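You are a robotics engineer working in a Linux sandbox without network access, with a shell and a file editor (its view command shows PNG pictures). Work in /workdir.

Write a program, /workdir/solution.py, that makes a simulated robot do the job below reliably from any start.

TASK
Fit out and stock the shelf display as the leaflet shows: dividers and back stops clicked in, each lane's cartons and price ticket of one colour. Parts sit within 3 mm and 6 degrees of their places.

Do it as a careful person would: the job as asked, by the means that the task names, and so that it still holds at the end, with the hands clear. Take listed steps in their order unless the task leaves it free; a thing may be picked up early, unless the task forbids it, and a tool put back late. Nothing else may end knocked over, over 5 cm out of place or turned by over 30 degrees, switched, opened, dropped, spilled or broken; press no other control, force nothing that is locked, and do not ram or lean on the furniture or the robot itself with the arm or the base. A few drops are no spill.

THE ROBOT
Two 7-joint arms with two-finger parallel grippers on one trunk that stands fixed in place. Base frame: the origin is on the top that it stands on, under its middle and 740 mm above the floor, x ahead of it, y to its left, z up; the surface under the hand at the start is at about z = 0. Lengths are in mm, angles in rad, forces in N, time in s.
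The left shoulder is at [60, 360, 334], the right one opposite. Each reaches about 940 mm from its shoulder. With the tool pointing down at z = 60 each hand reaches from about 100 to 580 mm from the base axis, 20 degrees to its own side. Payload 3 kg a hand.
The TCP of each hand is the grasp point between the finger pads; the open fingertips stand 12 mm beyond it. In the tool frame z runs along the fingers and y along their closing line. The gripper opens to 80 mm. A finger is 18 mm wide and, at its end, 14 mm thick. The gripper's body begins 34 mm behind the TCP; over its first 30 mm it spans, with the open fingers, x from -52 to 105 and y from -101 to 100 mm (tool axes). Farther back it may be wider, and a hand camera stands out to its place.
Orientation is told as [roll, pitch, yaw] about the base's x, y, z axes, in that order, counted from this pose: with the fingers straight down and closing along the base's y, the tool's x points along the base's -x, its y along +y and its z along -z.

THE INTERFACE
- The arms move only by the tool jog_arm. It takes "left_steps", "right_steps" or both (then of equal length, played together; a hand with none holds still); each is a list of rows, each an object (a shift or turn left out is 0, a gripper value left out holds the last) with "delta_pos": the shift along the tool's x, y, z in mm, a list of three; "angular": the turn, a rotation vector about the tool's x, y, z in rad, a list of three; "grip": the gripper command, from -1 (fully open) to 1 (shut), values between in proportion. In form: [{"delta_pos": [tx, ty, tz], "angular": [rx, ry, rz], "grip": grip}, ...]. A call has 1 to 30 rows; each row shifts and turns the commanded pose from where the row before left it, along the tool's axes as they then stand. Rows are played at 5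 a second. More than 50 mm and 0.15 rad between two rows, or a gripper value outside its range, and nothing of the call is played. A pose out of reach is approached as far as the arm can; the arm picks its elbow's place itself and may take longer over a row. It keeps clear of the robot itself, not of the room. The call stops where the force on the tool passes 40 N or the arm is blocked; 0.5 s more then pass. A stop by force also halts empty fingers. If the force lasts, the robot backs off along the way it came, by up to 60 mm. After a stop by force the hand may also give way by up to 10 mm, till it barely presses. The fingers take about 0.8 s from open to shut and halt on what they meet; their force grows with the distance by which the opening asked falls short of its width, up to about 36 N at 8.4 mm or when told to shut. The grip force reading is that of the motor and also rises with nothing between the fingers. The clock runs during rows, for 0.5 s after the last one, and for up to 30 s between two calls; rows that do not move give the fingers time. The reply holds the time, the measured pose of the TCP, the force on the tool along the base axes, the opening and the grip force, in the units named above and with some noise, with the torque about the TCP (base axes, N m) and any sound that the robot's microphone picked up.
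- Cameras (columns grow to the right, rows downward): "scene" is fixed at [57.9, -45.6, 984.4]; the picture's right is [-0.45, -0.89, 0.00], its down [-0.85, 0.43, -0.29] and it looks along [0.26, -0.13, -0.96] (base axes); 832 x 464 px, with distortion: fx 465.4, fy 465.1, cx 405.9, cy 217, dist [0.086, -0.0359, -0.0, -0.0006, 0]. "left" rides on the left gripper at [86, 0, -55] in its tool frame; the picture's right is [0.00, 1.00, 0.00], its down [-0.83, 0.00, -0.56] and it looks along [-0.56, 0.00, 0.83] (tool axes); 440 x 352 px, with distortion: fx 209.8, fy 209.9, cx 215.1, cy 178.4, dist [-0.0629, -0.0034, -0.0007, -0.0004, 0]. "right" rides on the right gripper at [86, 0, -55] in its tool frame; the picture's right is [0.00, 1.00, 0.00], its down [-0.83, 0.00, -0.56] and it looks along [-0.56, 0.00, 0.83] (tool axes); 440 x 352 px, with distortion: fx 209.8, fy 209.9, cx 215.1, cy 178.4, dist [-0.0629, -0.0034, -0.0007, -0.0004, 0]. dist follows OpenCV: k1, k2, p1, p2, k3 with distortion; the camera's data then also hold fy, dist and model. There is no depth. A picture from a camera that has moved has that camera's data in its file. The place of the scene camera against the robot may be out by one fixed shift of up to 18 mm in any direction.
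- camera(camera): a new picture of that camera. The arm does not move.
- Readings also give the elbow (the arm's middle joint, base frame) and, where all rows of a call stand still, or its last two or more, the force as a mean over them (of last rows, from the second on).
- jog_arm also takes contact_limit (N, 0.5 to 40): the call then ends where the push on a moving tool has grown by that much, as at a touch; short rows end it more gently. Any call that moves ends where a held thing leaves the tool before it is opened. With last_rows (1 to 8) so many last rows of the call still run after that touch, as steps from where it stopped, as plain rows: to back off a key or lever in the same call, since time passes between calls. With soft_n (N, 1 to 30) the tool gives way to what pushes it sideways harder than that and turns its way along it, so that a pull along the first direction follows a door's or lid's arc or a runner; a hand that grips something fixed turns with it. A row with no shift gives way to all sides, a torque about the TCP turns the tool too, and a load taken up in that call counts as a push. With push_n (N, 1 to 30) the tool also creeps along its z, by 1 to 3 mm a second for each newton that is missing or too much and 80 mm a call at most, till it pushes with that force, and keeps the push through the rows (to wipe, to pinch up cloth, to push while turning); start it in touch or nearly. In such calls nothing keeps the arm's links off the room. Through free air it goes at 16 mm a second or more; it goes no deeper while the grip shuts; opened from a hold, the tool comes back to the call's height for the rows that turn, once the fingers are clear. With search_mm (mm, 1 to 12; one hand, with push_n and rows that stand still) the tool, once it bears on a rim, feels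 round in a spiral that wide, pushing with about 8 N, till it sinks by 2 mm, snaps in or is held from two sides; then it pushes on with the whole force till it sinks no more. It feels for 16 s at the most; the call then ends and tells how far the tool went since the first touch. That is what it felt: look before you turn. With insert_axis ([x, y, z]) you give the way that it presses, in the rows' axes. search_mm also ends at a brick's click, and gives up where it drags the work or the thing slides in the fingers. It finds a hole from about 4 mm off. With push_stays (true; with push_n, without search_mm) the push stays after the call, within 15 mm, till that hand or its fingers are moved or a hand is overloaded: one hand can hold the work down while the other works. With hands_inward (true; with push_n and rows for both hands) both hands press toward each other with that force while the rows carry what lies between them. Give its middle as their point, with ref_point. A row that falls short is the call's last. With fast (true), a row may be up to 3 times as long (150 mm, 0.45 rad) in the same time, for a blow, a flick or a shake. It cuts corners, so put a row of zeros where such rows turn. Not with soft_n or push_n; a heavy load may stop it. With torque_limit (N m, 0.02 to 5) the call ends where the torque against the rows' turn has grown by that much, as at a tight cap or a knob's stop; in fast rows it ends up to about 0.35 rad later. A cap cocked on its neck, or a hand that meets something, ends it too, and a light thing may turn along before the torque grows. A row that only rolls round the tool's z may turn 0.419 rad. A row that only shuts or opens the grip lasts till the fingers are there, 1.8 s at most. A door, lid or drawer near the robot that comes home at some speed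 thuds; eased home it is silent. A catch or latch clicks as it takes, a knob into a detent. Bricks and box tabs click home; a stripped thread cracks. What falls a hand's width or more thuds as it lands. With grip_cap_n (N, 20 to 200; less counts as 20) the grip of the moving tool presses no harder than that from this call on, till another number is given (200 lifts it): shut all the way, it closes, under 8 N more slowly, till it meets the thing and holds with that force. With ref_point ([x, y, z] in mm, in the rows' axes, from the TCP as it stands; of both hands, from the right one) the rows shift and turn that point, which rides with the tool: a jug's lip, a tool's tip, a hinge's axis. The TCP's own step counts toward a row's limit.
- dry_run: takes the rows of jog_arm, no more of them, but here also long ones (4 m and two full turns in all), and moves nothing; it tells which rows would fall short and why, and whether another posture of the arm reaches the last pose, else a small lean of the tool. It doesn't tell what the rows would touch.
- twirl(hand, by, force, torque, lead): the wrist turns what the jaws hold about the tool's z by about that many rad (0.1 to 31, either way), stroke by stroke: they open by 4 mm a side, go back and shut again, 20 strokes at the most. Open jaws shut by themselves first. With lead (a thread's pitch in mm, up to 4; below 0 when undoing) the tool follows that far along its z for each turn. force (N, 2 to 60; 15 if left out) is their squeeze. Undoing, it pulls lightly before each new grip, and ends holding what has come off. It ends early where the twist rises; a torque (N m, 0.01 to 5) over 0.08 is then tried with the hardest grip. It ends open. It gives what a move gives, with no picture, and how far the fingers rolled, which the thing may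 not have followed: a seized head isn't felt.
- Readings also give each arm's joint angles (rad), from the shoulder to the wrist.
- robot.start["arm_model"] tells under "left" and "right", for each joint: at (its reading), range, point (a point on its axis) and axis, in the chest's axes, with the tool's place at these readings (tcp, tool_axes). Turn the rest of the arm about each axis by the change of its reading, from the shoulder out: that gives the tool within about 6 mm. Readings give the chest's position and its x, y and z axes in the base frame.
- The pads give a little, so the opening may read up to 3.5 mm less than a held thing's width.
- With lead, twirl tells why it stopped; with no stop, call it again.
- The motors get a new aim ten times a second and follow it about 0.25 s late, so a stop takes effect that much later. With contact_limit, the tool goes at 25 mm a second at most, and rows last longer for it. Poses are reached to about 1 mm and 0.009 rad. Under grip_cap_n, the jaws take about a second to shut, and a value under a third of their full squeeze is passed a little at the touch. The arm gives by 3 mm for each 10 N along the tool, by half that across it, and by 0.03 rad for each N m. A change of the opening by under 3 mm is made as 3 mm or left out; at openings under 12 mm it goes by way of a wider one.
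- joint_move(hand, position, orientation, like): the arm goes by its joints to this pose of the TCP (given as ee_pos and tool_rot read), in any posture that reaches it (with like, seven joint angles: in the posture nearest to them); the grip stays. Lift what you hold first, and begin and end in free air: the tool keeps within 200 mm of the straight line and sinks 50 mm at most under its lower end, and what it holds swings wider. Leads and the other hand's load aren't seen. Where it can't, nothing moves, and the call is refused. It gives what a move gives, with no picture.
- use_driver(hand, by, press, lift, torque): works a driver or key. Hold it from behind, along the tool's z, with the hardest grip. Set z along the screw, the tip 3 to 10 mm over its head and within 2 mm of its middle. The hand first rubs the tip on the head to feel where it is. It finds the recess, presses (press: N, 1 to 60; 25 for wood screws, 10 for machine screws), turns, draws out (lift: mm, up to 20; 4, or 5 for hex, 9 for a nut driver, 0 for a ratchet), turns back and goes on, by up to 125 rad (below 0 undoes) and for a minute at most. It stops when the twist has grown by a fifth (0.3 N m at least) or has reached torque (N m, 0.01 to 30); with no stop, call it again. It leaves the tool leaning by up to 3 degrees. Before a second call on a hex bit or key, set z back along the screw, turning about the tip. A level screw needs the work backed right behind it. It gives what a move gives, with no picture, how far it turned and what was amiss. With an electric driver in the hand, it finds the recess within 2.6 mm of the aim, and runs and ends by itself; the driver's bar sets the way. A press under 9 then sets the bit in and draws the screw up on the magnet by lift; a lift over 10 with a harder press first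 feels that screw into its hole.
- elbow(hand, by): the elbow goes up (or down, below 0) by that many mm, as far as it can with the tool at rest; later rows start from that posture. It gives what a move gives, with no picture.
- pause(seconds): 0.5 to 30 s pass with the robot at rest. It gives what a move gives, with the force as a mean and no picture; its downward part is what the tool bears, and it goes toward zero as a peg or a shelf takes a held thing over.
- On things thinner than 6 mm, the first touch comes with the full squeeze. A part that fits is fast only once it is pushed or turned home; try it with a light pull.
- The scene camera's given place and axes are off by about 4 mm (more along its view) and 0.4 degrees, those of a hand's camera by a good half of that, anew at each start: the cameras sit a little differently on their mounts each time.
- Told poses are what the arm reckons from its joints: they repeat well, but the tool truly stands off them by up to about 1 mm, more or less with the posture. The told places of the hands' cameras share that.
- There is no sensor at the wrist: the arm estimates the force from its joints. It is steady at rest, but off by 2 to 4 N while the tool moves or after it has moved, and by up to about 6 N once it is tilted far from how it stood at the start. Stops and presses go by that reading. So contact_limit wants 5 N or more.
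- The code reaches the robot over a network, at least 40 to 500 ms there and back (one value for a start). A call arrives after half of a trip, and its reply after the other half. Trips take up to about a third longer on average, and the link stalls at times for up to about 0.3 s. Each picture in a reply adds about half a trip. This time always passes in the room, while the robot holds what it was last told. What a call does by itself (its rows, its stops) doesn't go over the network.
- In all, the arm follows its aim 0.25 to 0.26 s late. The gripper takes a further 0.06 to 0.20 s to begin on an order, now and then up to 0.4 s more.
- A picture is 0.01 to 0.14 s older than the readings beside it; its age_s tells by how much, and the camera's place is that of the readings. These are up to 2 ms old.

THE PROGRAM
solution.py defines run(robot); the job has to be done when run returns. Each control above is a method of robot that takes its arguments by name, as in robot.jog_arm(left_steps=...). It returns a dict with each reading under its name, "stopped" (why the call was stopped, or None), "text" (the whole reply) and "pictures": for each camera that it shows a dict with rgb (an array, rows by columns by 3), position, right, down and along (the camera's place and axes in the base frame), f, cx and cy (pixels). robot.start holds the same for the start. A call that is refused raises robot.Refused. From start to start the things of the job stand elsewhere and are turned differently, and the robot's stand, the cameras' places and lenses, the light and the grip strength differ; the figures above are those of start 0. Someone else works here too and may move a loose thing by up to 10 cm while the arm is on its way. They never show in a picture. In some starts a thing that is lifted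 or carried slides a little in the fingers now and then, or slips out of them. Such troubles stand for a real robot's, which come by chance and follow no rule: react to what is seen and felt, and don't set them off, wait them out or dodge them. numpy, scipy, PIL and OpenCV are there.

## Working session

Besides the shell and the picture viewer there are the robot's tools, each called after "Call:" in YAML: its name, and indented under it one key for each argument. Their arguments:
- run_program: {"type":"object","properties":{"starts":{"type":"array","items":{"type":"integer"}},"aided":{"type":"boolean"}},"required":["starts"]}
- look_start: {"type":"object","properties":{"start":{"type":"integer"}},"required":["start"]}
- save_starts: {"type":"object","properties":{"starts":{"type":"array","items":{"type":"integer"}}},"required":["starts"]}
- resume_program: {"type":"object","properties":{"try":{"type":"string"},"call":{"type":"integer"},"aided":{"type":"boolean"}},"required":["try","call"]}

Start 0 reads:
t: 0.0
left_ee_pos: [611.0, -107.0, 249.5]
left_tool_rot: [0.0, 0.0, 0.001]
left_force: [0.0, 0.0, 0.0]
left_torque: [0.0, 0.0, 0.0]
left_finger_gap: 80.1
left_gripper_force: 0.1
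left_joint angles: [0.661, 0.623, 0.056, 1.382, -0.035, 1.138, 0.723]
left_elbow: [255.0, 202.0, 543.1]
right_ee_pos: [344.8, -436.7, 342.9]
right_tool_rot: [0.002, 0.0, 0.0]
right_force: [0.0, 0.0, 0.0]
right_torque: [0.0, 0.0, 0.0]
right_finger_gap: 80.1
right_gripper_force: 0.0
right_joint angles: [-0.206, -0.846, -0.051, 2.77, -0.04, 1.22, -0.227]
right_elbow: [-118.8, -326.9, 605.1]
chest position: [-0.0, -0.0, 333.9]
chest axes: [[1.0, 0.0004, 0.0], [-0.0004, 1.0, 0.0], [0.0, 0.0, 1.0]]
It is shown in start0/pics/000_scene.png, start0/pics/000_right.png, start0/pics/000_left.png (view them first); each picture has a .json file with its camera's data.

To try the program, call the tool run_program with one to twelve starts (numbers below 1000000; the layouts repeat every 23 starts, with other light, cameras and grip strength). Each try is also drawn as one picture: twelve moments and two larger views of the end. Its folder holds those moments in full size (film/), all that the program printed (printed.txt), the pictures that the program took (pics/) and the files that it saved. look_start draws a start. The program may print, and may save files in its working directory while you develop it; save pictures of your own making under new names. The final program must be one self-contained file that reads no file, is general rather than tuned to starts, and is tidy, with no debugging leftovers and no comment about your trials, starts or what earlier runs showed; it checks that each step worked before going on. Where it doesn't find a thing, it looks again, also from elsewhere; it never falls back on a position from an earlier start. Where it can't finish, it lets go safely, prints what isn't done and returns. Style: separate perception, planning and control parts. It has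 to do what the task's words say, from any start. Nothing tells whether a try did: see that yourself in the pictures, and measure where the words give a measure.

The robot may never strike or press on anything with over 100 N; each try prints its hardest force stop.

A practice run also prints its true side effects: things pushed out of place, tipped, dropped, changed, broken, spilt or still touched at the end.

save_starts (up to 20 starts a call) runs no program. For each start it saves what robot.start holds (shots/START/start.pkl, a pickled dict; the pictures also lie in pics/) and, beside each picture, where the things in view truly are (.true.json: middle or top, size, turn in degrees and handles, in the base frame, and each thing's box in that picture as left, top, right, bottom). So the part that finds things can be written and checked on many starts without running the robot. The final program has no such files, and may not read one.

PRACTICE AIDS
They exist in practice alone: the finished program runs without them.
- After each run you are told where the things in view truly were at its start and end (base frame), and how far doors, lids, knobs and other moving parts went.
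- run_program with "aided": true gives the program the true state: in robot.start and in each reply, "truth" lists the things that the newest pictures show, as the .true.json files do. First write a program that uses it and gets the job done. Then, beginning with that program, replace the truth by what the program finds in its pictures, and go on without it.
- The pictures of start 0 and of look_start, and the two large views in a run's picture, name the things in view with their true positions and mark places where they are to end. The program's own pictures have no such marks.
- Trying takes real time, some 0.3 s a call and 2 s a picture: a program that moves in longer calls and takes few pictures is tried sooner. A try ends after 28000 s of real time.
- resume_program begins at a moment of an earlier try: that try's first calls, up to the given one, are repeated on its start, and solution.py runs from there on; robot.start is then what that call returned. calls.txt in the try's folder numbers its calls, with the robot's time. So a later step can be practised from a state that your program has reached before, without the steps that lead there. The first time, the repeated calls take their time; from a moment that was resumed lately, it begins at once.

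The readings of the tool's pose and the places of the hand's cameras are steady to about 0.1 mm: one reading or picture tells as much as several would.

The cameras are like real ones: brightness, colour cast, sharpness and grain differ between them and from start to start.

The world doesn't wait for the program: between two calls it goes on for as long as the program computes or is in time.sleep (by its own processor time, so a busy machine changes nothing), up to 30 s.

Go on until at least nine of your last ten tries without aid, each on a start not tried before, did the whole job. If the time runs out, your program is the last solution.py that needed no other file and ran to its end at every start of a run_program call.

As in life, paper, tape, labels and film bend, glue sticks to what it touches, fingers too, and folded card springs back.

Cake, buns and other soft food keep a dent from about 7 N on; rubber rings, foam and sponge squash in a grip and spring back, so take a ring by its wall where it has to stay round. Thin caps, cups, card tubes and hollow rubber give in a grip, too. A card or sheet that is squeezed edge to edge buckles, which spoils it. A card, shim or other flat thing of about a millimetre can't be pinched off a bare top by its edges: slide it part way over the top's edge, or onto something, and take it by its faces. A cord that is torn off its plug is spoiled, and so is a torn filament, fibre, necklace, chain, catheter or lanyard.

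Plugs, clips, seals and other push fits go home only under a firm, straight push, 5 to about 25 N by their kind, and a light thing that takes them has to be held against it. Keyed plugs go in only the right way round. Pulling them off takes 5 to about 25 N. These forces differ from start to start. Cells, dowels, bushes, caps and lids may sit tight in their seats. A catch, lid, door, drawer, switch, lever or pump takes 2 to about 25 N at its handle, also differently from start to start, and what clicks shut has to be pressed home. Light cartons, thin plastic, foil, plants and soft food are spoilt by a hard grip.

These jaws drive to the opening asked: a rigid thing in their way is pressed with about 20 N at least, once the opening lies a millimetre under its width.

```bash
cd /workdir; ls -laR . | head -50; cat start0/pics/*.json; nproc; free -g
```

```text
.:
total 16
drwxr-xr-x  4 agent agent 4096 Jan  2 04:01 .
drwxr-xr-x 22 root  root  4096 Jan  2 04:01 ..
drwxr-xr-x  2 agent agent 4096 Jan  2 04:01 pics
drwxr-xr-x  3 agent agent 4096 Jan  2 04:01 start0

./pics:
total 8
drwxr-xr-x 2 agent agent 4096 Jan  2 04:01 .
drwxr-xr-x 4 agent agent 4096 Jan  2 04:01 ..

./start0:
total 12
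drwxr-xr-x 3 agent agent 4096 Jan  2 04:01 .
drwxr-xr-x 4 agent agent 4096 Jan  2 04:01 ..
drwxr-xr-x 2 agent agent 4096 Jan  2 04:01 pics

./start0/pics:
total 1028
drwxr-xr-x 2 agent agent   4096 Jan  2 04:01 .
drwxr-xr-x 3 agent agent   4096 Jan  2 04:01 ..
-rw-r--r-- 1 agent agent    274 Jan  1  1970 000_left.json
-rw-r--r-- 1 agent agent 200454 Jan  1  1970 000_left.png
-rw-r--r-- 1 agent agent    270 Jan  1  1970 000_right.json
-rw-r--r-- 1 agent agent 229134 Jan  1  1970 000_right.png
-rw-r--r-- 1 agent agent    270 Jan  1  1970 000_scene.json
-rw-r--r-- 1 agent agent 601001 Jan  1  1970 000_scene.png
{"position": [525.8, -107.4, 302.6], "right": [-0.0019, 1.0, -0.0027], "down": [0.8272, 0.0031, 0.562], "along": [0.562, -0.0012, -0.8272], "f": 209.8, "cx": 215.1, "cy": 178.4, "fy": 209.9, "dist": [-0.0629, -0.0034, -0.0007, -0.0004, 0], "model": "radial", "age_s": 0.043}{"position": [260.0, -436.7, 397.4], "right": [0.0, 1.0, -0.001], "down": [0.8273, 0.0005, 0.5618], "along": [0.5618, -0.0008, -0.8273], "f": 209.8, "cx": 215.1, "cy": 178.4, "fy": 209.9, "dist": [-0.0629, -0.0034, -0.0007, -0.0004, 0], "model": "radial", "age_s": 0.02}{"position": [57.9, -45.6, 984.4], "right": [-0.4483, -0.8939, 0.0], "down": [-0.8543, 0.4284, -0.2944], "along": [0.2632, -0.132, -0.9557], "f": 465.4, "cx": 405.9, "cy": 217.0, "fy": 465.1, "dist": [0.086, -0.0359, -0.0, -0.0006, 0], "model": "radial", "age_s": 0.043}2
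               total        used        free      shared  buff/cache   available
Mem:               3           0           3           0           0           3
Swap:              0           0           0
```

View /workdir/start0/pics/000_scene.png

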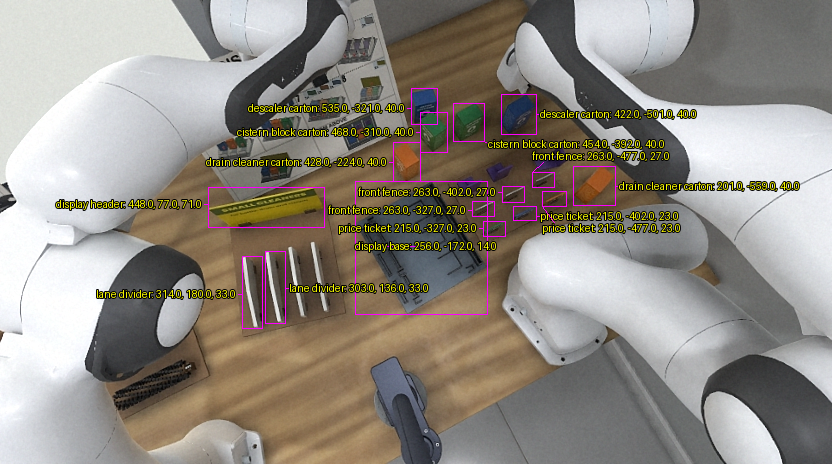

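View /workdir/start0/pics/000_left.png

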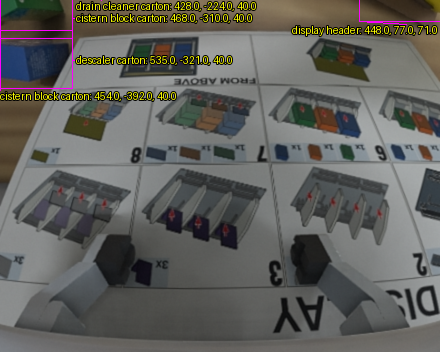

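View /workdir/start0/pics/000_right.png

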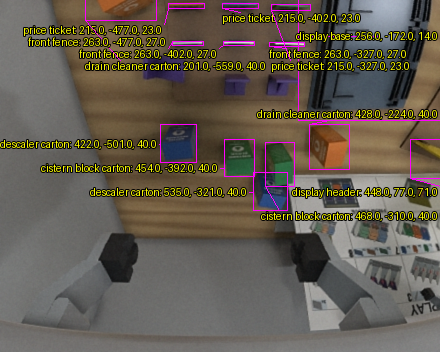

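Call:
save_starts:
  starts: [0,1,2,3,4,5,6,7,8,9,10,11]

```text
shots/0: start.pkl, pics/000_scene.true.json, pics/000_right.true.json, pics/000_left.true.json
shots/1: start.pkl, pics/000_scene.true.json, pics/000_right.true.json, pics/000_left.true.json
shots/2: start.pkl, pics/000_scene.true.json, pics/000_right.true.json, pics/000_left.true.json
shots/3: start.pkl, pics/000_scene.true.json, pics/000_right.true.json, pics/000_left.true.json
shots/4: start.pkl, pics/000_scene.true.json, pics/000_right.true.json, pics/000_left.true.json
shots/5: start.pkl, pics/000_scene.true.json, pics/000_right.true.json, pics/000_left.true.json
shots/6: start.pkl, pics/000_scene.true.json, pics/000_right.true.json, pics/000_left.true.json
shots/7: start.pkl, pics/000_scene.true.json, pics/000_right.true.json, pics/000_left.true.json
shots/8: start.pkl, pics/000_scene.true.json, pics/000_right.true.json, pics/000_left.true.json
shots/9: start.pkl, pics/000_scene.true.json, pics/000_right.true.json, pics/000_left.true.json
shots/10: start.pkl, pics/000_scene.true.json, pics/000_right.true.json, pics/000_left.true.json
shots/11: start.pkl, pics/000_scene.true.json, pics/000_right.true.json, pics/000_left.true.json
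```

Call:
look_start:
  start: 1

```text
t: 0.0
left_ee_pos: [550.0, -101.9, 289.6]
left_tool_rot: [0.0, 0.002, 0.002]
left_force: [0.0, 0.0, 0.0]
left_torque: [0.0, 0.0, 0.0]
left_finger_gap: 80.0
left_gripper_force: 0.2
left_joint angles: [0.73, 0.421, 0.031, 1.6, -0.014, 1.122, 0.766]
left_elbow: [210.0, 222.2, 589.1]
right_ee_pos: [412.8, -560.5, 296.6]
right_tool_rot: [-0.002, -0.002, 0.002]
right_force: [0.0, 0.0, 0.0]
right_torque: [0.0, 0.0, 0.0]
right_finger_gap: 80.0
right_gripper_force: 0.1
right_joint angles: [-0.532, -0.391, 0.014, 2.576, 0.007, 0.955, -0.524]
right_elbow: [22.8, -336.9, 658.0]
chest position: [0.1, -0.1, 334.0]
chest axes: [[1.0, 0.0004, 0.0], [-0.0004, 1.0, 0.0], [0.0, 0.0, 1.0]]
pictures: runs/002_start1/pics/000_scene.png, runs/002_start1/pics/000_right.png, runs/002_start1/pics/000_left.png
```

```bash
cd /workdir; ls -R shots/0 runs; cat shots/0/pics/000_scene.true.json; echo; python3 -c "
import pickle
d=pickle.load(open('shots/0/start.pkl','rb'))
for k,v in d.items():
    if k!='pictures': print(k, v)
for k,v in d['pictures'].items(): print(k, {a:(b if a!='rgb' else b.shape) for a,b in v.items()})
"
```

```text
runs:
002_start1

runs/002_start1:
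pics

runs/002_start1/pics:
000_left.json
000_left.png
000_right.json
000_right.png
000_scene.json
000_scene.png

shots/0:
pics
start.pkl

shots/0/pics:
000_left.json
000_left.png
000_left.true.json
000_right.json
000_right.png
000_right.true.json
000_scene.json
000_scene.png
000_scene.true.json
{"time_s": 0.0, "things": [{"name": "display base", "centre": [256.0, -172.0, 14.0], "size": [226.0, 196.0, 27.0], "yaw": -176.0, "tilt": 0, "foot_top_z": [0.0, 27.0], "box": [355, 181, 487, 314]}, {"name": "front fence", "centre": [263.0, -327.0, 27.0], "size": [44.0, 3.0, 38.0], "yaw": -90.0, "tilt": 0, "foot_top_z": [8.0, 46.0], "box": [472, 201, 494, 216]}, {"name": "price ticket", "centre": [215.0, -402.0, 23.0], "size": [48.0, 3.0, 30.0], "yaw": -90.0, "tilt": 0, "foot_top_z": [8.0, 38.0], "box": [513, 206, 536, 220]}, {"name": "descaler carton", "centre": [422.0, -501.0, 40.0], "size": [50.0, 34.0, 80.0], "yaw": 96.0, "tilt": 0, "foot_top_z": [0.0, 80.0], "box": [501, 94, 536, 134]}, {"name": "descaler carton", "centre": [535.0, -321.0, 40.0], "size": [50.0, 34.0, 80.0], "yaw": -102.0, "tilt": 0, "foot_top_z": [0.0, 80.0], "box": [411, 88, 437, 124]}, {"name": "front fence", "centre": [263.0, -402.0, 27.0], "size": [44.0, 3.0, 38.0], "yaw": -90.0, "tilt": 0, "foot_top_z": [8.0, 46.0], "box": [502, 186, 524, 202]}, {"name": "price ticket", "centre": [215.0, -477.0, 23.0], "size": [48.0, 3.0, 30.0], "yaw": -90.0, "tilt": 0, "foot_top_z": [8.0, 38.0], "box": [542, 191, 566, 206]}, {"name": "drain cleaner carton", "centre": [428.0, -224.0, 40.0], "size": [50.0, 34.0, 80.0], "yaw": 7.0, "tilt": 0, "foot_top_z": [0.0, 80.0], "box": [393, 142, 420, 181]}, {"name": "drain cleaner carton", "centre": [201.0, -559.0, 40.0], "size": [50.0, 34.0, 80.0], "yaw": -70.0, "tilt": 0, "foot_top_z":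 [0.0, 80.0], "box": [573, 166, 615, 205]}, {"name": "front fence", "centre": [263.0, -477.0, 27.0], "size": [44.0, 3.0, 38.0], "yaw": -90.0, "tilt": 0, "foot_top_z": [8.0, 46.0], "box": [532, 172, 554, 187]}, {"name": "price ticket", "centre": [215.0, -327.0, 23.0], "size": [48.0, 3.0, 30.0], "yaw": -90.0, "tilt": 0, "foot_top_z": [8.0, 38.0], "box": [483, 221, 505, 236]}, {"name": "cistern block carton", "centre": [454.0, -392.0, 40.0], "size": [50.0, 34.0, 80.0], "yaw": -86.0, "tilt": 0, "foot_top_z": [0.0, 80.0], "box": [453, 103, 484, 141]}, {"name": "cistern block carton", "centre": [468.0, -310.0, 40.0], "size": [50.0, 34.0, 80.0], "yaw": -168.0, "tilt": 0, "foot_top_z": [0.0, 80.0], "box": [420, 112, 447, 152]}, {"name": "display header", "centre": [448.0, 77.0, 71.0], "size": [200.0, 4.0, 125.0], "yaw": -104.0, "tilt": 0, "foot_top_z": [8.0, 133.0], "box": [208, 187, 324, 227]}, {"name": "lane divider", "centre": [314.0, 180.0, 33.0], "size": [7.0, 140.0, 50.0], "yaw": -104.0, "tilt": 0, "foot_top_z": [8.0, 58.0], "box": [242, 256, 262, 328]}, {"name": "lane divider", "centre": [303.0, 136.0, 33.0], "size": [7.0, 140.0, 50.0], "yaw": -104.0, "tilt": 0, "foot_top_z": [8.0, 58.0], "box": [265, 251, 285, 323]}]}
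stopped None
text t: 0.0
left_ee_pos: [611.0, -107.0, 249.5]
left_tool_rot: [0.0, 0.0, 0.001]
left_force: [0.0, 0.0, 0.0]
left_torque: [0.0, 0.0, 0.0]
left_finger_gap: 80.1
left_gripper_force: 0.1
left_joint angles: [0.661, 0.623, 0.056, 1.382, -0.035, 1.138, 0.723]
left_elbow: [255.0, 202.0, 543.1]
right_ee_pos: [344.8, -436.7, 342.9]
right_tool_rot: [0.002, 0.0, 0.0]
right_force: [0.0, 0.0, 0.0]
right_torque: [0.0, 0.0, 0.0]
right_finger_gap: 80.1
right_gripper_force: 0.0
right_joint angles: [-0.206, -0.846, -0.051, 2.77, -0.04, 1.22, -0.227]
right_elbow: [-118.8, -326.9, 605.1]
chest position: [-0.0, -0.0, 333.9]
chest axes: [[1.0, 0.0004, 0.0], [-0.0004, 1.0, 0.0], [0.0, 0.0, 1.0]]
t 0.0
left_ee_pos [611.0, -107.0, 249.5]
left_tool_rot [0.0, 0.0, 0.001]
left_force [0.0, 0.0, 0.0]
left_torque [0.0, 0.0, 0.0]
left_finger_gap 80.1
left_gripper_force 0.1
left_joint angles [0.661, 0.623, 0.056, 1.382, -0.035, 1.138, 0.723]
left_elbow [255.0, 202.0, 543.1]
right_ee_pos [344.8, -436.7, 342.9]
right_tool_rot [0.002, 0.0, 0.0]
right_force [0.0, 0.0, 0.0]
right_torque [0.0, 0.0, 0.0]
right_finger_gap 80.1
right_gripper_force 0.0
right_joint angles [-0.206, -0.846, -0.051, 2.77, -0.04, 1.22, -0.227]
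right_elbow [-118.8, -326.9, 605.1]
chest position [-0.0, -0.0, 333.9]
chest axes [[1.0, 0.0004, 0.0], [-0.0004, 1.0, 0.0], [0.0, 0.0, 1.0]]
arm_model {'left': {'at': [0.66183, 0.62273, 0.0555, 1.38178, -0.03508, 1.13813, 0.72309], 'range': [[-2.86234, 2.86234], [-1.72788, 1.72788], [-2.86234, 2.86234], [0.10472, 3.03687], [-2.86234, 2.86234], [-0.57596, 3.12414], [-3.64774, 2.07694]], 'point': [[60.0, 360.0, 0.0], [60.0, 360.0, 0.0], [205.4, 246.7, 256.7], [255.4, 202.0, 208.7], [544.9, -49.0, 122.5], [544.9, -49.0, 122.5], [610.9, -107.2, 15.5]], 'axis': [[0.0, 0.0, -1.0], [0.6146, 0.7889, 0.0], [-0.4601, 0.3585, -0.8123], [0.6492, 0.76, -0.0324], [-0.6814, 0.5999, 0.4193], [0.6607, 0.7507, -0.0004], [0.0004, 0.0002, 1.0]], 'slides': [False, False, False, False, False, False, False], 'tcp': [610.9, -107.2, -84.5], 'tool_axes': [[-1.0, -0.0014, 0.0004], [-0.0014, 1.0, -0.0002], [-0.0004, -0.0002, -1.0]]}, 'right': {'at': [-0.20665, -0.84736, -0.05131, 2.76966, -0.03944, 1.21981, -0.22619], 'range': [[-2.86234, 2.86234], [-1.72788, 1.72788], [-2.86234, 2.86234], [0.10472, 3.03687], [-2.86234, 2.86234], [-0.57596, 3.12414], [-3.64774, 2.07694]], 'point': [[60.0, -360.0, 0.0], [60.0, -360.0, 0.0], [-171.8, -311.4, 209.2], [-119.3, -326.7, 271.0], [258.9, -417.3, 216.0], [258.9, -417.3, 216.0], [344.6, -437.0, 108.9]], 'axis': [[0.0, 0.0, 1.0], [0.2051, 0.9787, 0.0], [-0.7336, 0.1537, 0.662], [0.2381, 0.9705, 0.0384], [0.9148, -0.2108, -0.3446], [0.225, 0.9744, 0.0014], [-0.0006, 0.0015, -1.0]], 'slides': [False, False, False, False, False, False, False], 'tcp': [344.5, -436.8, 8.9], 'tool_axes': [[-1.0, 0.0008, 0.0006], [0.0008, 1.0, 0.0015], [-0.0006, 0.0015, -1.0]]}}
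scene {'position': array([ 57.9, -45.6, 984.4]), 'right': array([-0.4483, -0.8939,  0.    ]), 'down': array([-0.8543,  0.4284, -0.2944]), 'along': array([ 0.2632, -0.132 , -0.9557]), 'f': 465.4, 'cx': 405.9, 'cy': 217.0, 'fy': 465.1, 'dist': array([ 0.086 , -0.0359, -0.    , -0.0006,  0.    ]), 'model': 'radial', 'age_s': 0.043, 'rgb': (464, 832, 3)}
right {'position': array([ 260. , -436.7,  397.4]), 'right': array([ 0.   ,  1.   , -0.001]), 'down': array([8.273e-01, 5.000e-04, 5.618e-01]), 'along': array([ 5.618e-01, -8.000e-04, -8.273e-01]), 'f': 209.8, 'cx': 215.1, 'cy': 178.4, 'fy': 209.9, 'dist': array([-0.0629, -0.0034, -0.0007, -0.0004,  0.    ]), 'model': 'radial', 'age_s': 0.02, 'rgb': (352, 440, 3)}
left {'position': array([ 525.8, -107.4,  302.6]), 'right': array([-0.0019,  1.    , -0.0027]), 'down': array([0.8272, 0.0031, 0.562 ]), 'along': array([ 0.562 , -0.0012, -0.8272]), 'f': 209.8, 'cx': 215.1, 'cy': 178.4, 'fy': 209.9, 'dist': array([-0.0629, -0.0034, -0.0007, -0.0004,  0.    ]), 'model': 'radial', 'age_s': 0.043, 'rgb': (352, 440, 3)}
```

View /workdir/runs/002_start1/pics/000_scene.png

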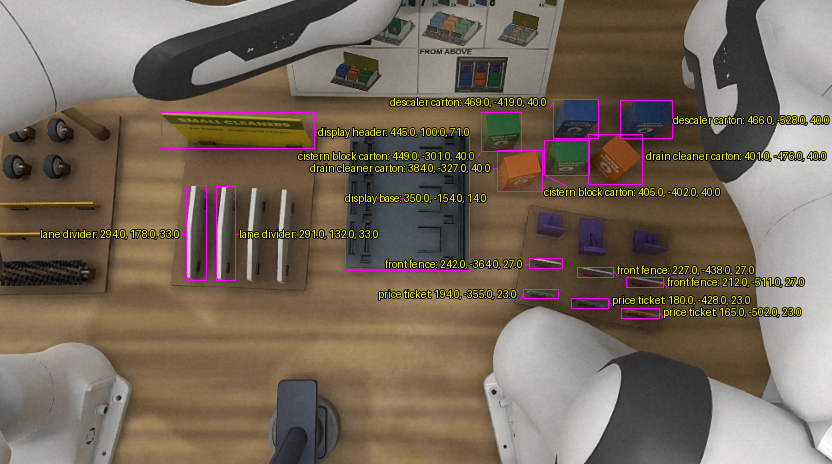

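```bash
cd /workdir; cat > /tmp/mont.py <<'E'
import pickle,numpy as np,cv2,sys
def load(s): return pickle.load(open(f'/workdir/shots/{s}/start.pkl','rb'))
for name,ss in (('a',range(0,6)),('b',range(6,12))):
    ims=[load(s)['pictures']['scene']['rgb'] for s in ss]
    m=np.vstack([np.hstack(ims[i:i+2]) for i in range(0,6,2)])
    cv2.imwrite(f'/tmp/m_{name}.png',m[:,:,::-1])
E
python3 /tmp/mont.py; python3 - <<'E'
import json,glob
for s in range(12):
    seen={}
    for c in ('scene','left','right'):
        for t in json.load(open(f'/workdir/shots/{s}/pics/000_{c}.true.json'))['things']:
            seen[(t['name'],tuple(t['centre']))]=t
    print('---',s)
    for k in sorted(seen):
        t=seen[k]; print('  ',t['name'],t['centre'],t['size'],t['yaw'],t['foot_top_z'],{a:b for a,b in t.items() if a not in('name','centre','size','yaw','foot_top_z','box','tilt')})
    if s>2: break
E
```

```text
--- 0
   cistern block carton [454.0, -392.0, 40.0] [50.0, 34.0, 80.0] -86.0 [0.0, 80.0] {}
   cistern block carton [468.0, -310.0, 40.0] [50.0, 34.0, 80.0] -168.0 [0.0, 80.0] {}
   descaler carton [422.0, -501.0, 40.0] [50.0, 34.0, 80.0] 96.0 [0.0, 80.0] {}
   descaler carton [535.0, -321.0, 40.0] [50.0, 34.0, 80.0] -102.0 [0.0, 80.0] {}
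   display base [256.0, -172.0, 14.0] [226.0, 196.0, 27.0] -176.0 [0.0, 27.0] {}
   display header [448.0, 77.0, 71.0] [200.0, 4.0, 125.0] -104.0 [8.0, 133.0] {}
   drain cleaner carton [201.0, -559.0, 40.0] [50.0, 34.0, 80.0] -70.0 [0.0, 80.0] {}
   drain cleaner carton [428.0, -224.0, 40.0] [50.0, 34.0, 80.0] 7.0 [0.0, 80.0] {}
   front fence [263.0, -477.0, 27.0] [44.0, 3.0, 38.0] -90.0 [8.0, 46.0] {}
   front fence [263.0, -402.0, 27.0] [44.0, 3.0, 38.0] -90.0 [8.0, 46.0] {}
   front fence [263.0, -327.0, 27.0] [44.0, 3.0, 38.0] -90.0 [8.0, 46.0] {}
   lane divider [303.0, 136.0, 33.0] [7.0, 140.0, 50.0] -104.0 [8.0, 58.0] {}
   lane divider [314.0, 180.0, 33.0] [7.0, 140.0, 50.0] -104.0 [8.0, 58.0] {}
   price ticket [215.0, -477.0, 23.0] [48.0, 3.0, 30.0] -90.0 [8.0, 38.0] {}
   price ticket [215.0, -402.0, 23.0] [48.0, 3.0, 30.0] -90.0 [8.0, 38.0] {}
   price ticket [215.0, -327.0, 23.0] [48.0, 3.0, 30.0] -90.0 [8.0, 38.0] {}
--- 1
   cistern block carton [405.0, -402.0, 40.0] [50.0, 34.0, 80.0] -90.0 [0.0, 80.0] {}
   cistern block carton [449.0, -301.0, 40.0] [50.0, 34.0, 80.0] -85.0 [0.0, 80.0] {}
   descaler carton [466.0, -528.0, 40.0] [50.0, 34.0, 80.0] 89.0 [0.0, 80.0] {}
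   descaler carton [469.0, -419.0, 40.0] [50.0, 34.0, 80.0] -93.0 [0.0, 80.0] {}
   display base [350.0, -154.0, 14.0] [226.0, 196.0, 27.0] 178.0 [0.0, 27.0] {}
   display header [445.0, 100.0, 71.0] [200.0, 4.0, 125.0] -93.0 [8.0, 133.0] {}
   drain cleaner carton [384.0, -327.0, 40.0] [50.0, 34.0, 80.0] -78.0 [0.0, 80.0] {}
   drain cleaner carton [401.0, -476.0, 40.0] [50.0, 34.0, 80.0] -140.0 [0.0, 80.0] {}
   front fence [212.0, -511.0, 27.0] [44.0, 3.0, 38.0] -102.0 [8.0, 46.0] {}
   front fence [227.0, -438.0, 27.0] [44.0, 3.0, 38.0] -102.0 [8.0, 46.0] {}
   front fence [242.0, -364.0, 27.0] [44.0, 3.0, 38.0] -102.0 [8.0, 46.0] {}
   lane divider [291.0, 132.0, 33.0] [7.0, 140.0, 50.0] -93.0 [8.0, 58.0] {}
   lane divider [294.0, 178.0, 33.0] [7.0, 140.0, 50.0] -93.0 [8.0, 58.0] {}
   price ticket [165.0, -502.0, 23.0] [48.0, 3.0, 30.0] -102.0 [8.0, 38.0] {}
   price ticket [180.0, -428.0, 23.0] [48.0, 3.0, 30.0] -102.0 [8.0, 38.0] {}
   price ticket [194.0, -355.0, 23.0] [48.0, 3.0, 30.0] -102.0 [8.0, 38.0] {}
--- 2
   cistern block carton [404.0, -384.0, 40.0] [50.0, 34.0, 80.0] -172.0 [0.0, 80.0] {}
   cistern block carton [441.0, -315.0, 40.0] [50.0, 34.0, 80.0] 176.0 [0.0, 80.0] {}
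   descaler carton [191.0, -566.0, 40.0] [50.0, 34.0, 80.0] 161.0 [0.0, 80.0] {}
   descaler carton [551.0, -387.0, 40.0] [50.0, 34.0, 80.0] -96.0 [0.0, 80.0] {}
   display base [305.0, -140.0, 14.0] [226.0, 196.0, 27.0] -90.0 [0.0, 27.0] {}
   display header [386.0, 161.0, 71.0] [200.0, 4.0, 125.0] -87.0 [8.0, 133.0] {}
   drain cleaner carton [103.0, -233.0, 40.0] [50.0, 34.0, 80.0] 90.0 [0.0, 80.0] {}
   drain cleaner carton [538.0, -499.0, 40.0] [50.0, 34.0, 80.0] -13.0 [0.0, 80.0] {}
   front fence [252.0, -461.0, 27.0] [44.0, 3.0, 38.0] -92.0 [8.0, 46.0] {}
   front fence [255.0, -386.0, 27.0] [44.0, 3.0, 38.0] -92.0 [8.0, 46.0] {}
   front fence [258.0, -311.0, 27.0] [44.0, 3.0, 38.0] -92.0 [8.0, 46.0] {}
   lane divider [228.0, 222.0, 33.0] [7.0, 140.0, 50.0] -87.0 [8.0, 58.0] {}
   lane divider [230.0, 176.0, 33.0] [7.0, 140.0, 50.0] -87.0 [8.0, 58.0] {}
   price ticket [204.0, -459.0, 23.0] [48.0, 3.0, 30.0] -92.0 [8.0, 38.0] {}
   price ticket [207.0, -384.0, 23.0] [48.0, 3.0, 30.0] -92.0 [8.0, 38.0] {}
   price ticket [210.0, -310.0, 23.0] [48.0, 3.0, 30.0] -92.0 [8.0, 38.0] {}
--- 3
   cistern block carton [402.0, -239.0, 40.0] [50.0, 34.0, 80.0] -75.0 [0.0, 80.0] {}
   cistern block carton [410.0, -320.0, 40.0] [50.0, 34.0, 80.0] -120.0 [0.0, 80.0] {}
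   descaler carton [525.0, -303.0, 40.0] [50.0, 34.0, 80.0] -62.0 [0.0, 80.0] {}
   descaler carton [547.0, -380.0, 40.0] [50.0, 34.0, 80.0] -105.0 [0.0, 80.0] {}
   display base [328.0, -41.0, 14.0] [226.0, 196.0, 27.0] -19.0 [0.0, 27.0] {}
   display header [428.0, 253.0, 71.0] [200.0, 4.0, 125.0] -85.0 [8.0, 133.0] {}
   drain cleaner carton [128.0, -53.0, 40.0] [50.0, 34.0, 80.0] 53.0 [0.0, 80.0] {}
   drain cleaner carton [261.0, -516.0, 40.0] [50.0, 34.0, 80.0] -4.0 [0.0, 80.0] {}
   front fence [222.0, -231.0, 27.0] [44.0, 3.0, 38.0] -87.0 [8.0, 46.0] {}
   front fence [226.0, -306.0, 27.0] [44.0, 3.0, 38.0] -87.0 [8.0, 46.0] {}
   front fence [230.0, -381.0, 27.0] [44.0, 3.0, 38.0] -87.0 [8.0, 46.0] {}
   lane divider [267.0, 307.0, 33.0] [7.0, 140.0, 50.0] -85.0 [8.0, 58.0] {}
   lane divider [271.0, 262.0, 33.0] [7.0, 140.0, 50.0] -85.0 [8.0, 58.0] {}
   price ticket [174.0, -233.0, 23.0] [48.0, 3.0, 30.0] -87.0 [8.0, 38.0] {}
   price ticket [178.0, -308.0, 23.0] [48.0, 3.0, 30.0] -87.0 [8.0, 38.0] {}
   price ticket [182.0, -383.0, 23.0] [48.0, 3.0, 30.0] -87.0 [8.0, 38.0] {}
```

View /tmp/m_a.png

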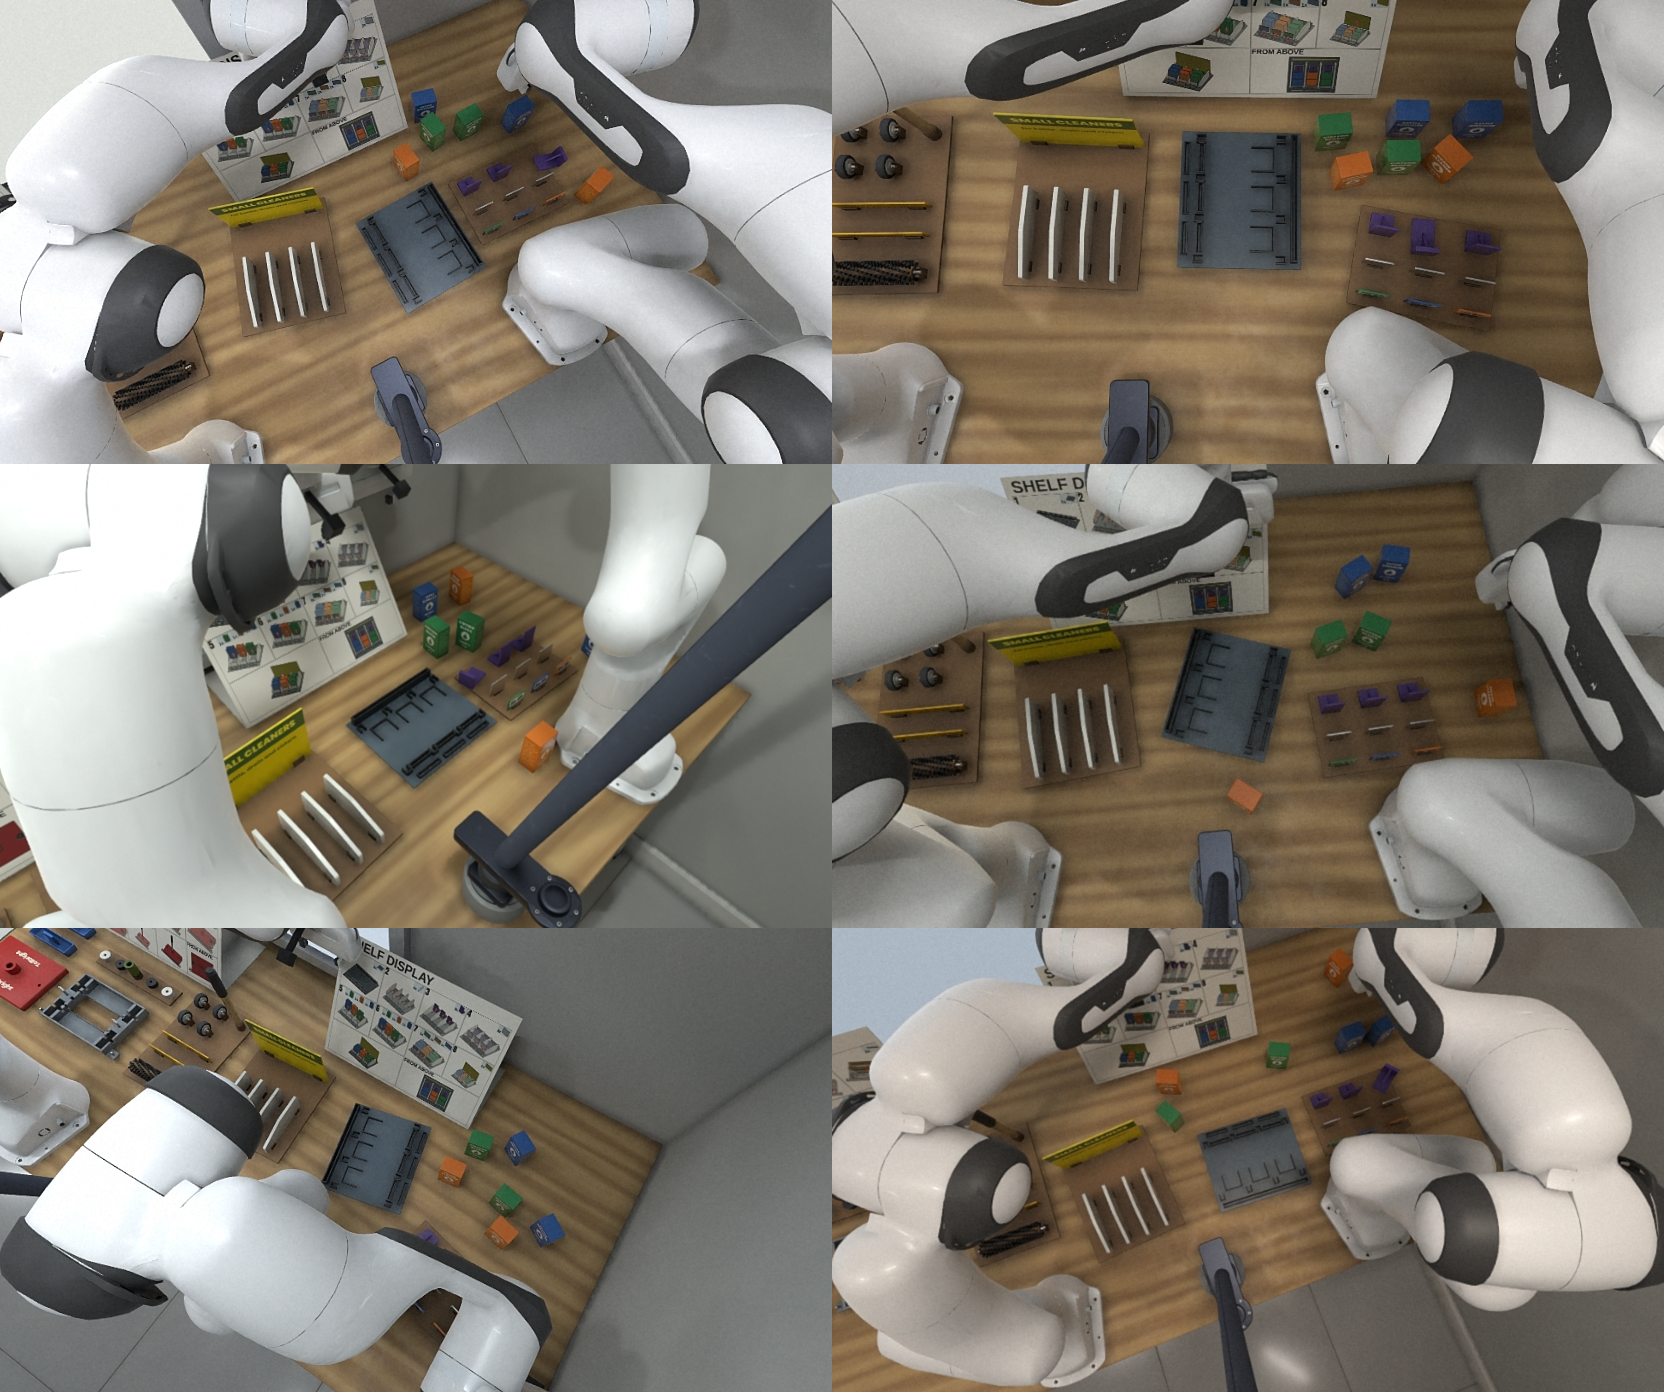

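View /tmp/m_b.png

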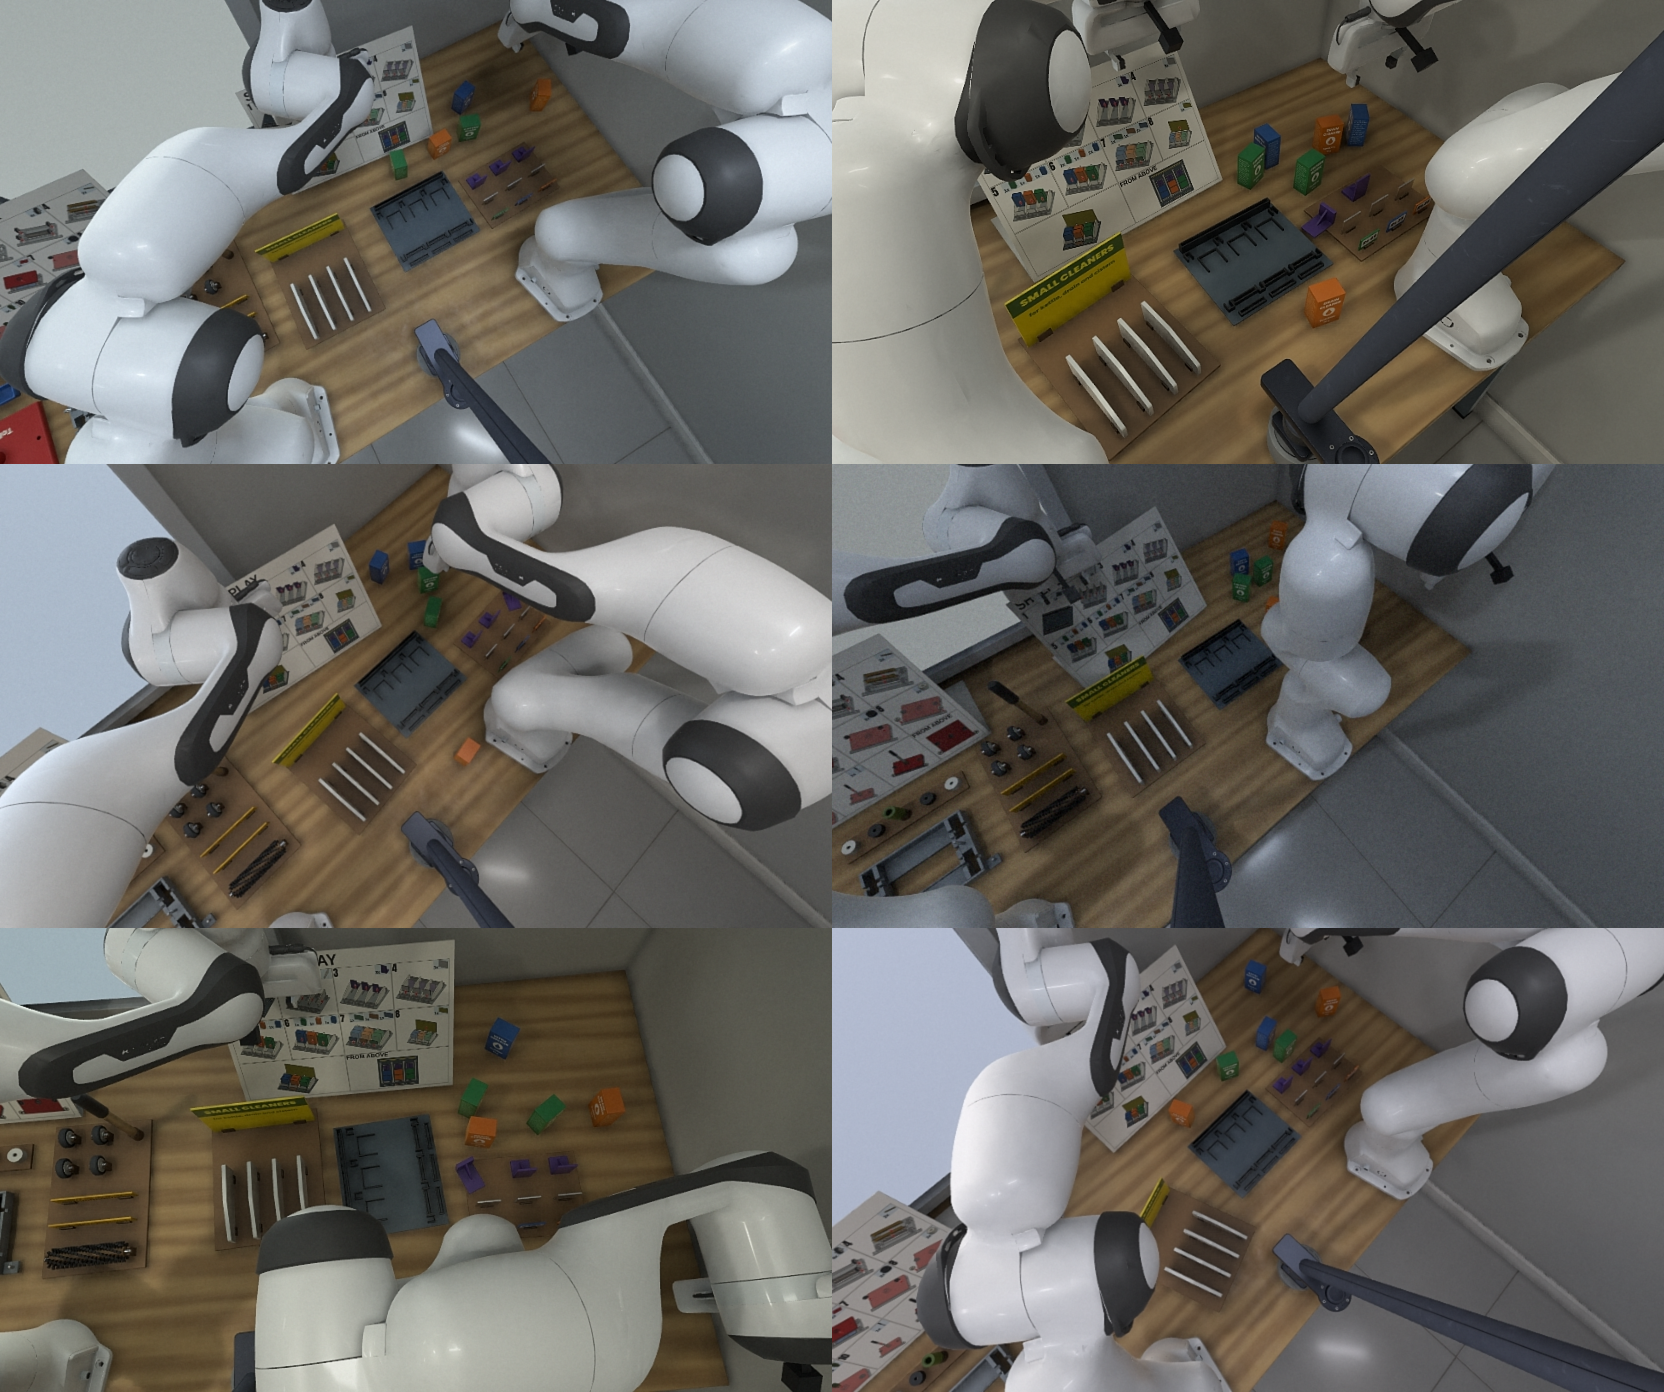

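Call:
save_starts:
  starts: [12,13,14,15,16,17,18,19,20,21,22]

```text
shots/12: start.pkl, pics/000_scene.true.json, pics/000_right.true.json, pics/000_left.true.json
shots/13: start.pkl, pics/000_scene.true.json, pics/000_right.true.json, pics/000_left.true.json
shots/14: start.pkl, pics/000_scene.true.json, pics/000_right.true.json, pics/000_left.true.json
shots/15: start.pkl, pics/000_scene.true.json, pics/000_right.true.json, pics/000_left.true.json
shots/16: start.pkl, pics/000_scene.true.json, pics/000_right.true.json, pics/000_left.true.json
shots/17: start.pkl, pics/000_scene.true.json, pics/000_right.true.json, pics/000_left.true.json
shots/18: start.pkl, pics/000_scene.true.json, pics/000_right.true.json, pics/000_left.true.json
shots/19: start.pkl, pics/000_scene.true.json, pics/000_right.true.json, pics/000_left.true.json
shots/20: start.pkl, pics/000_scene.true.json, pics/000_right.true.json, pics/000_left.true.json
shots/21: start.pkl, pics/000_scene.true.json, pics/000_right.true.json, pics/000_left.true.json
shots/22: start.pkl, pics/000_scene.true.json, pics/000_right.true.json, pics/000_left.true.json
```

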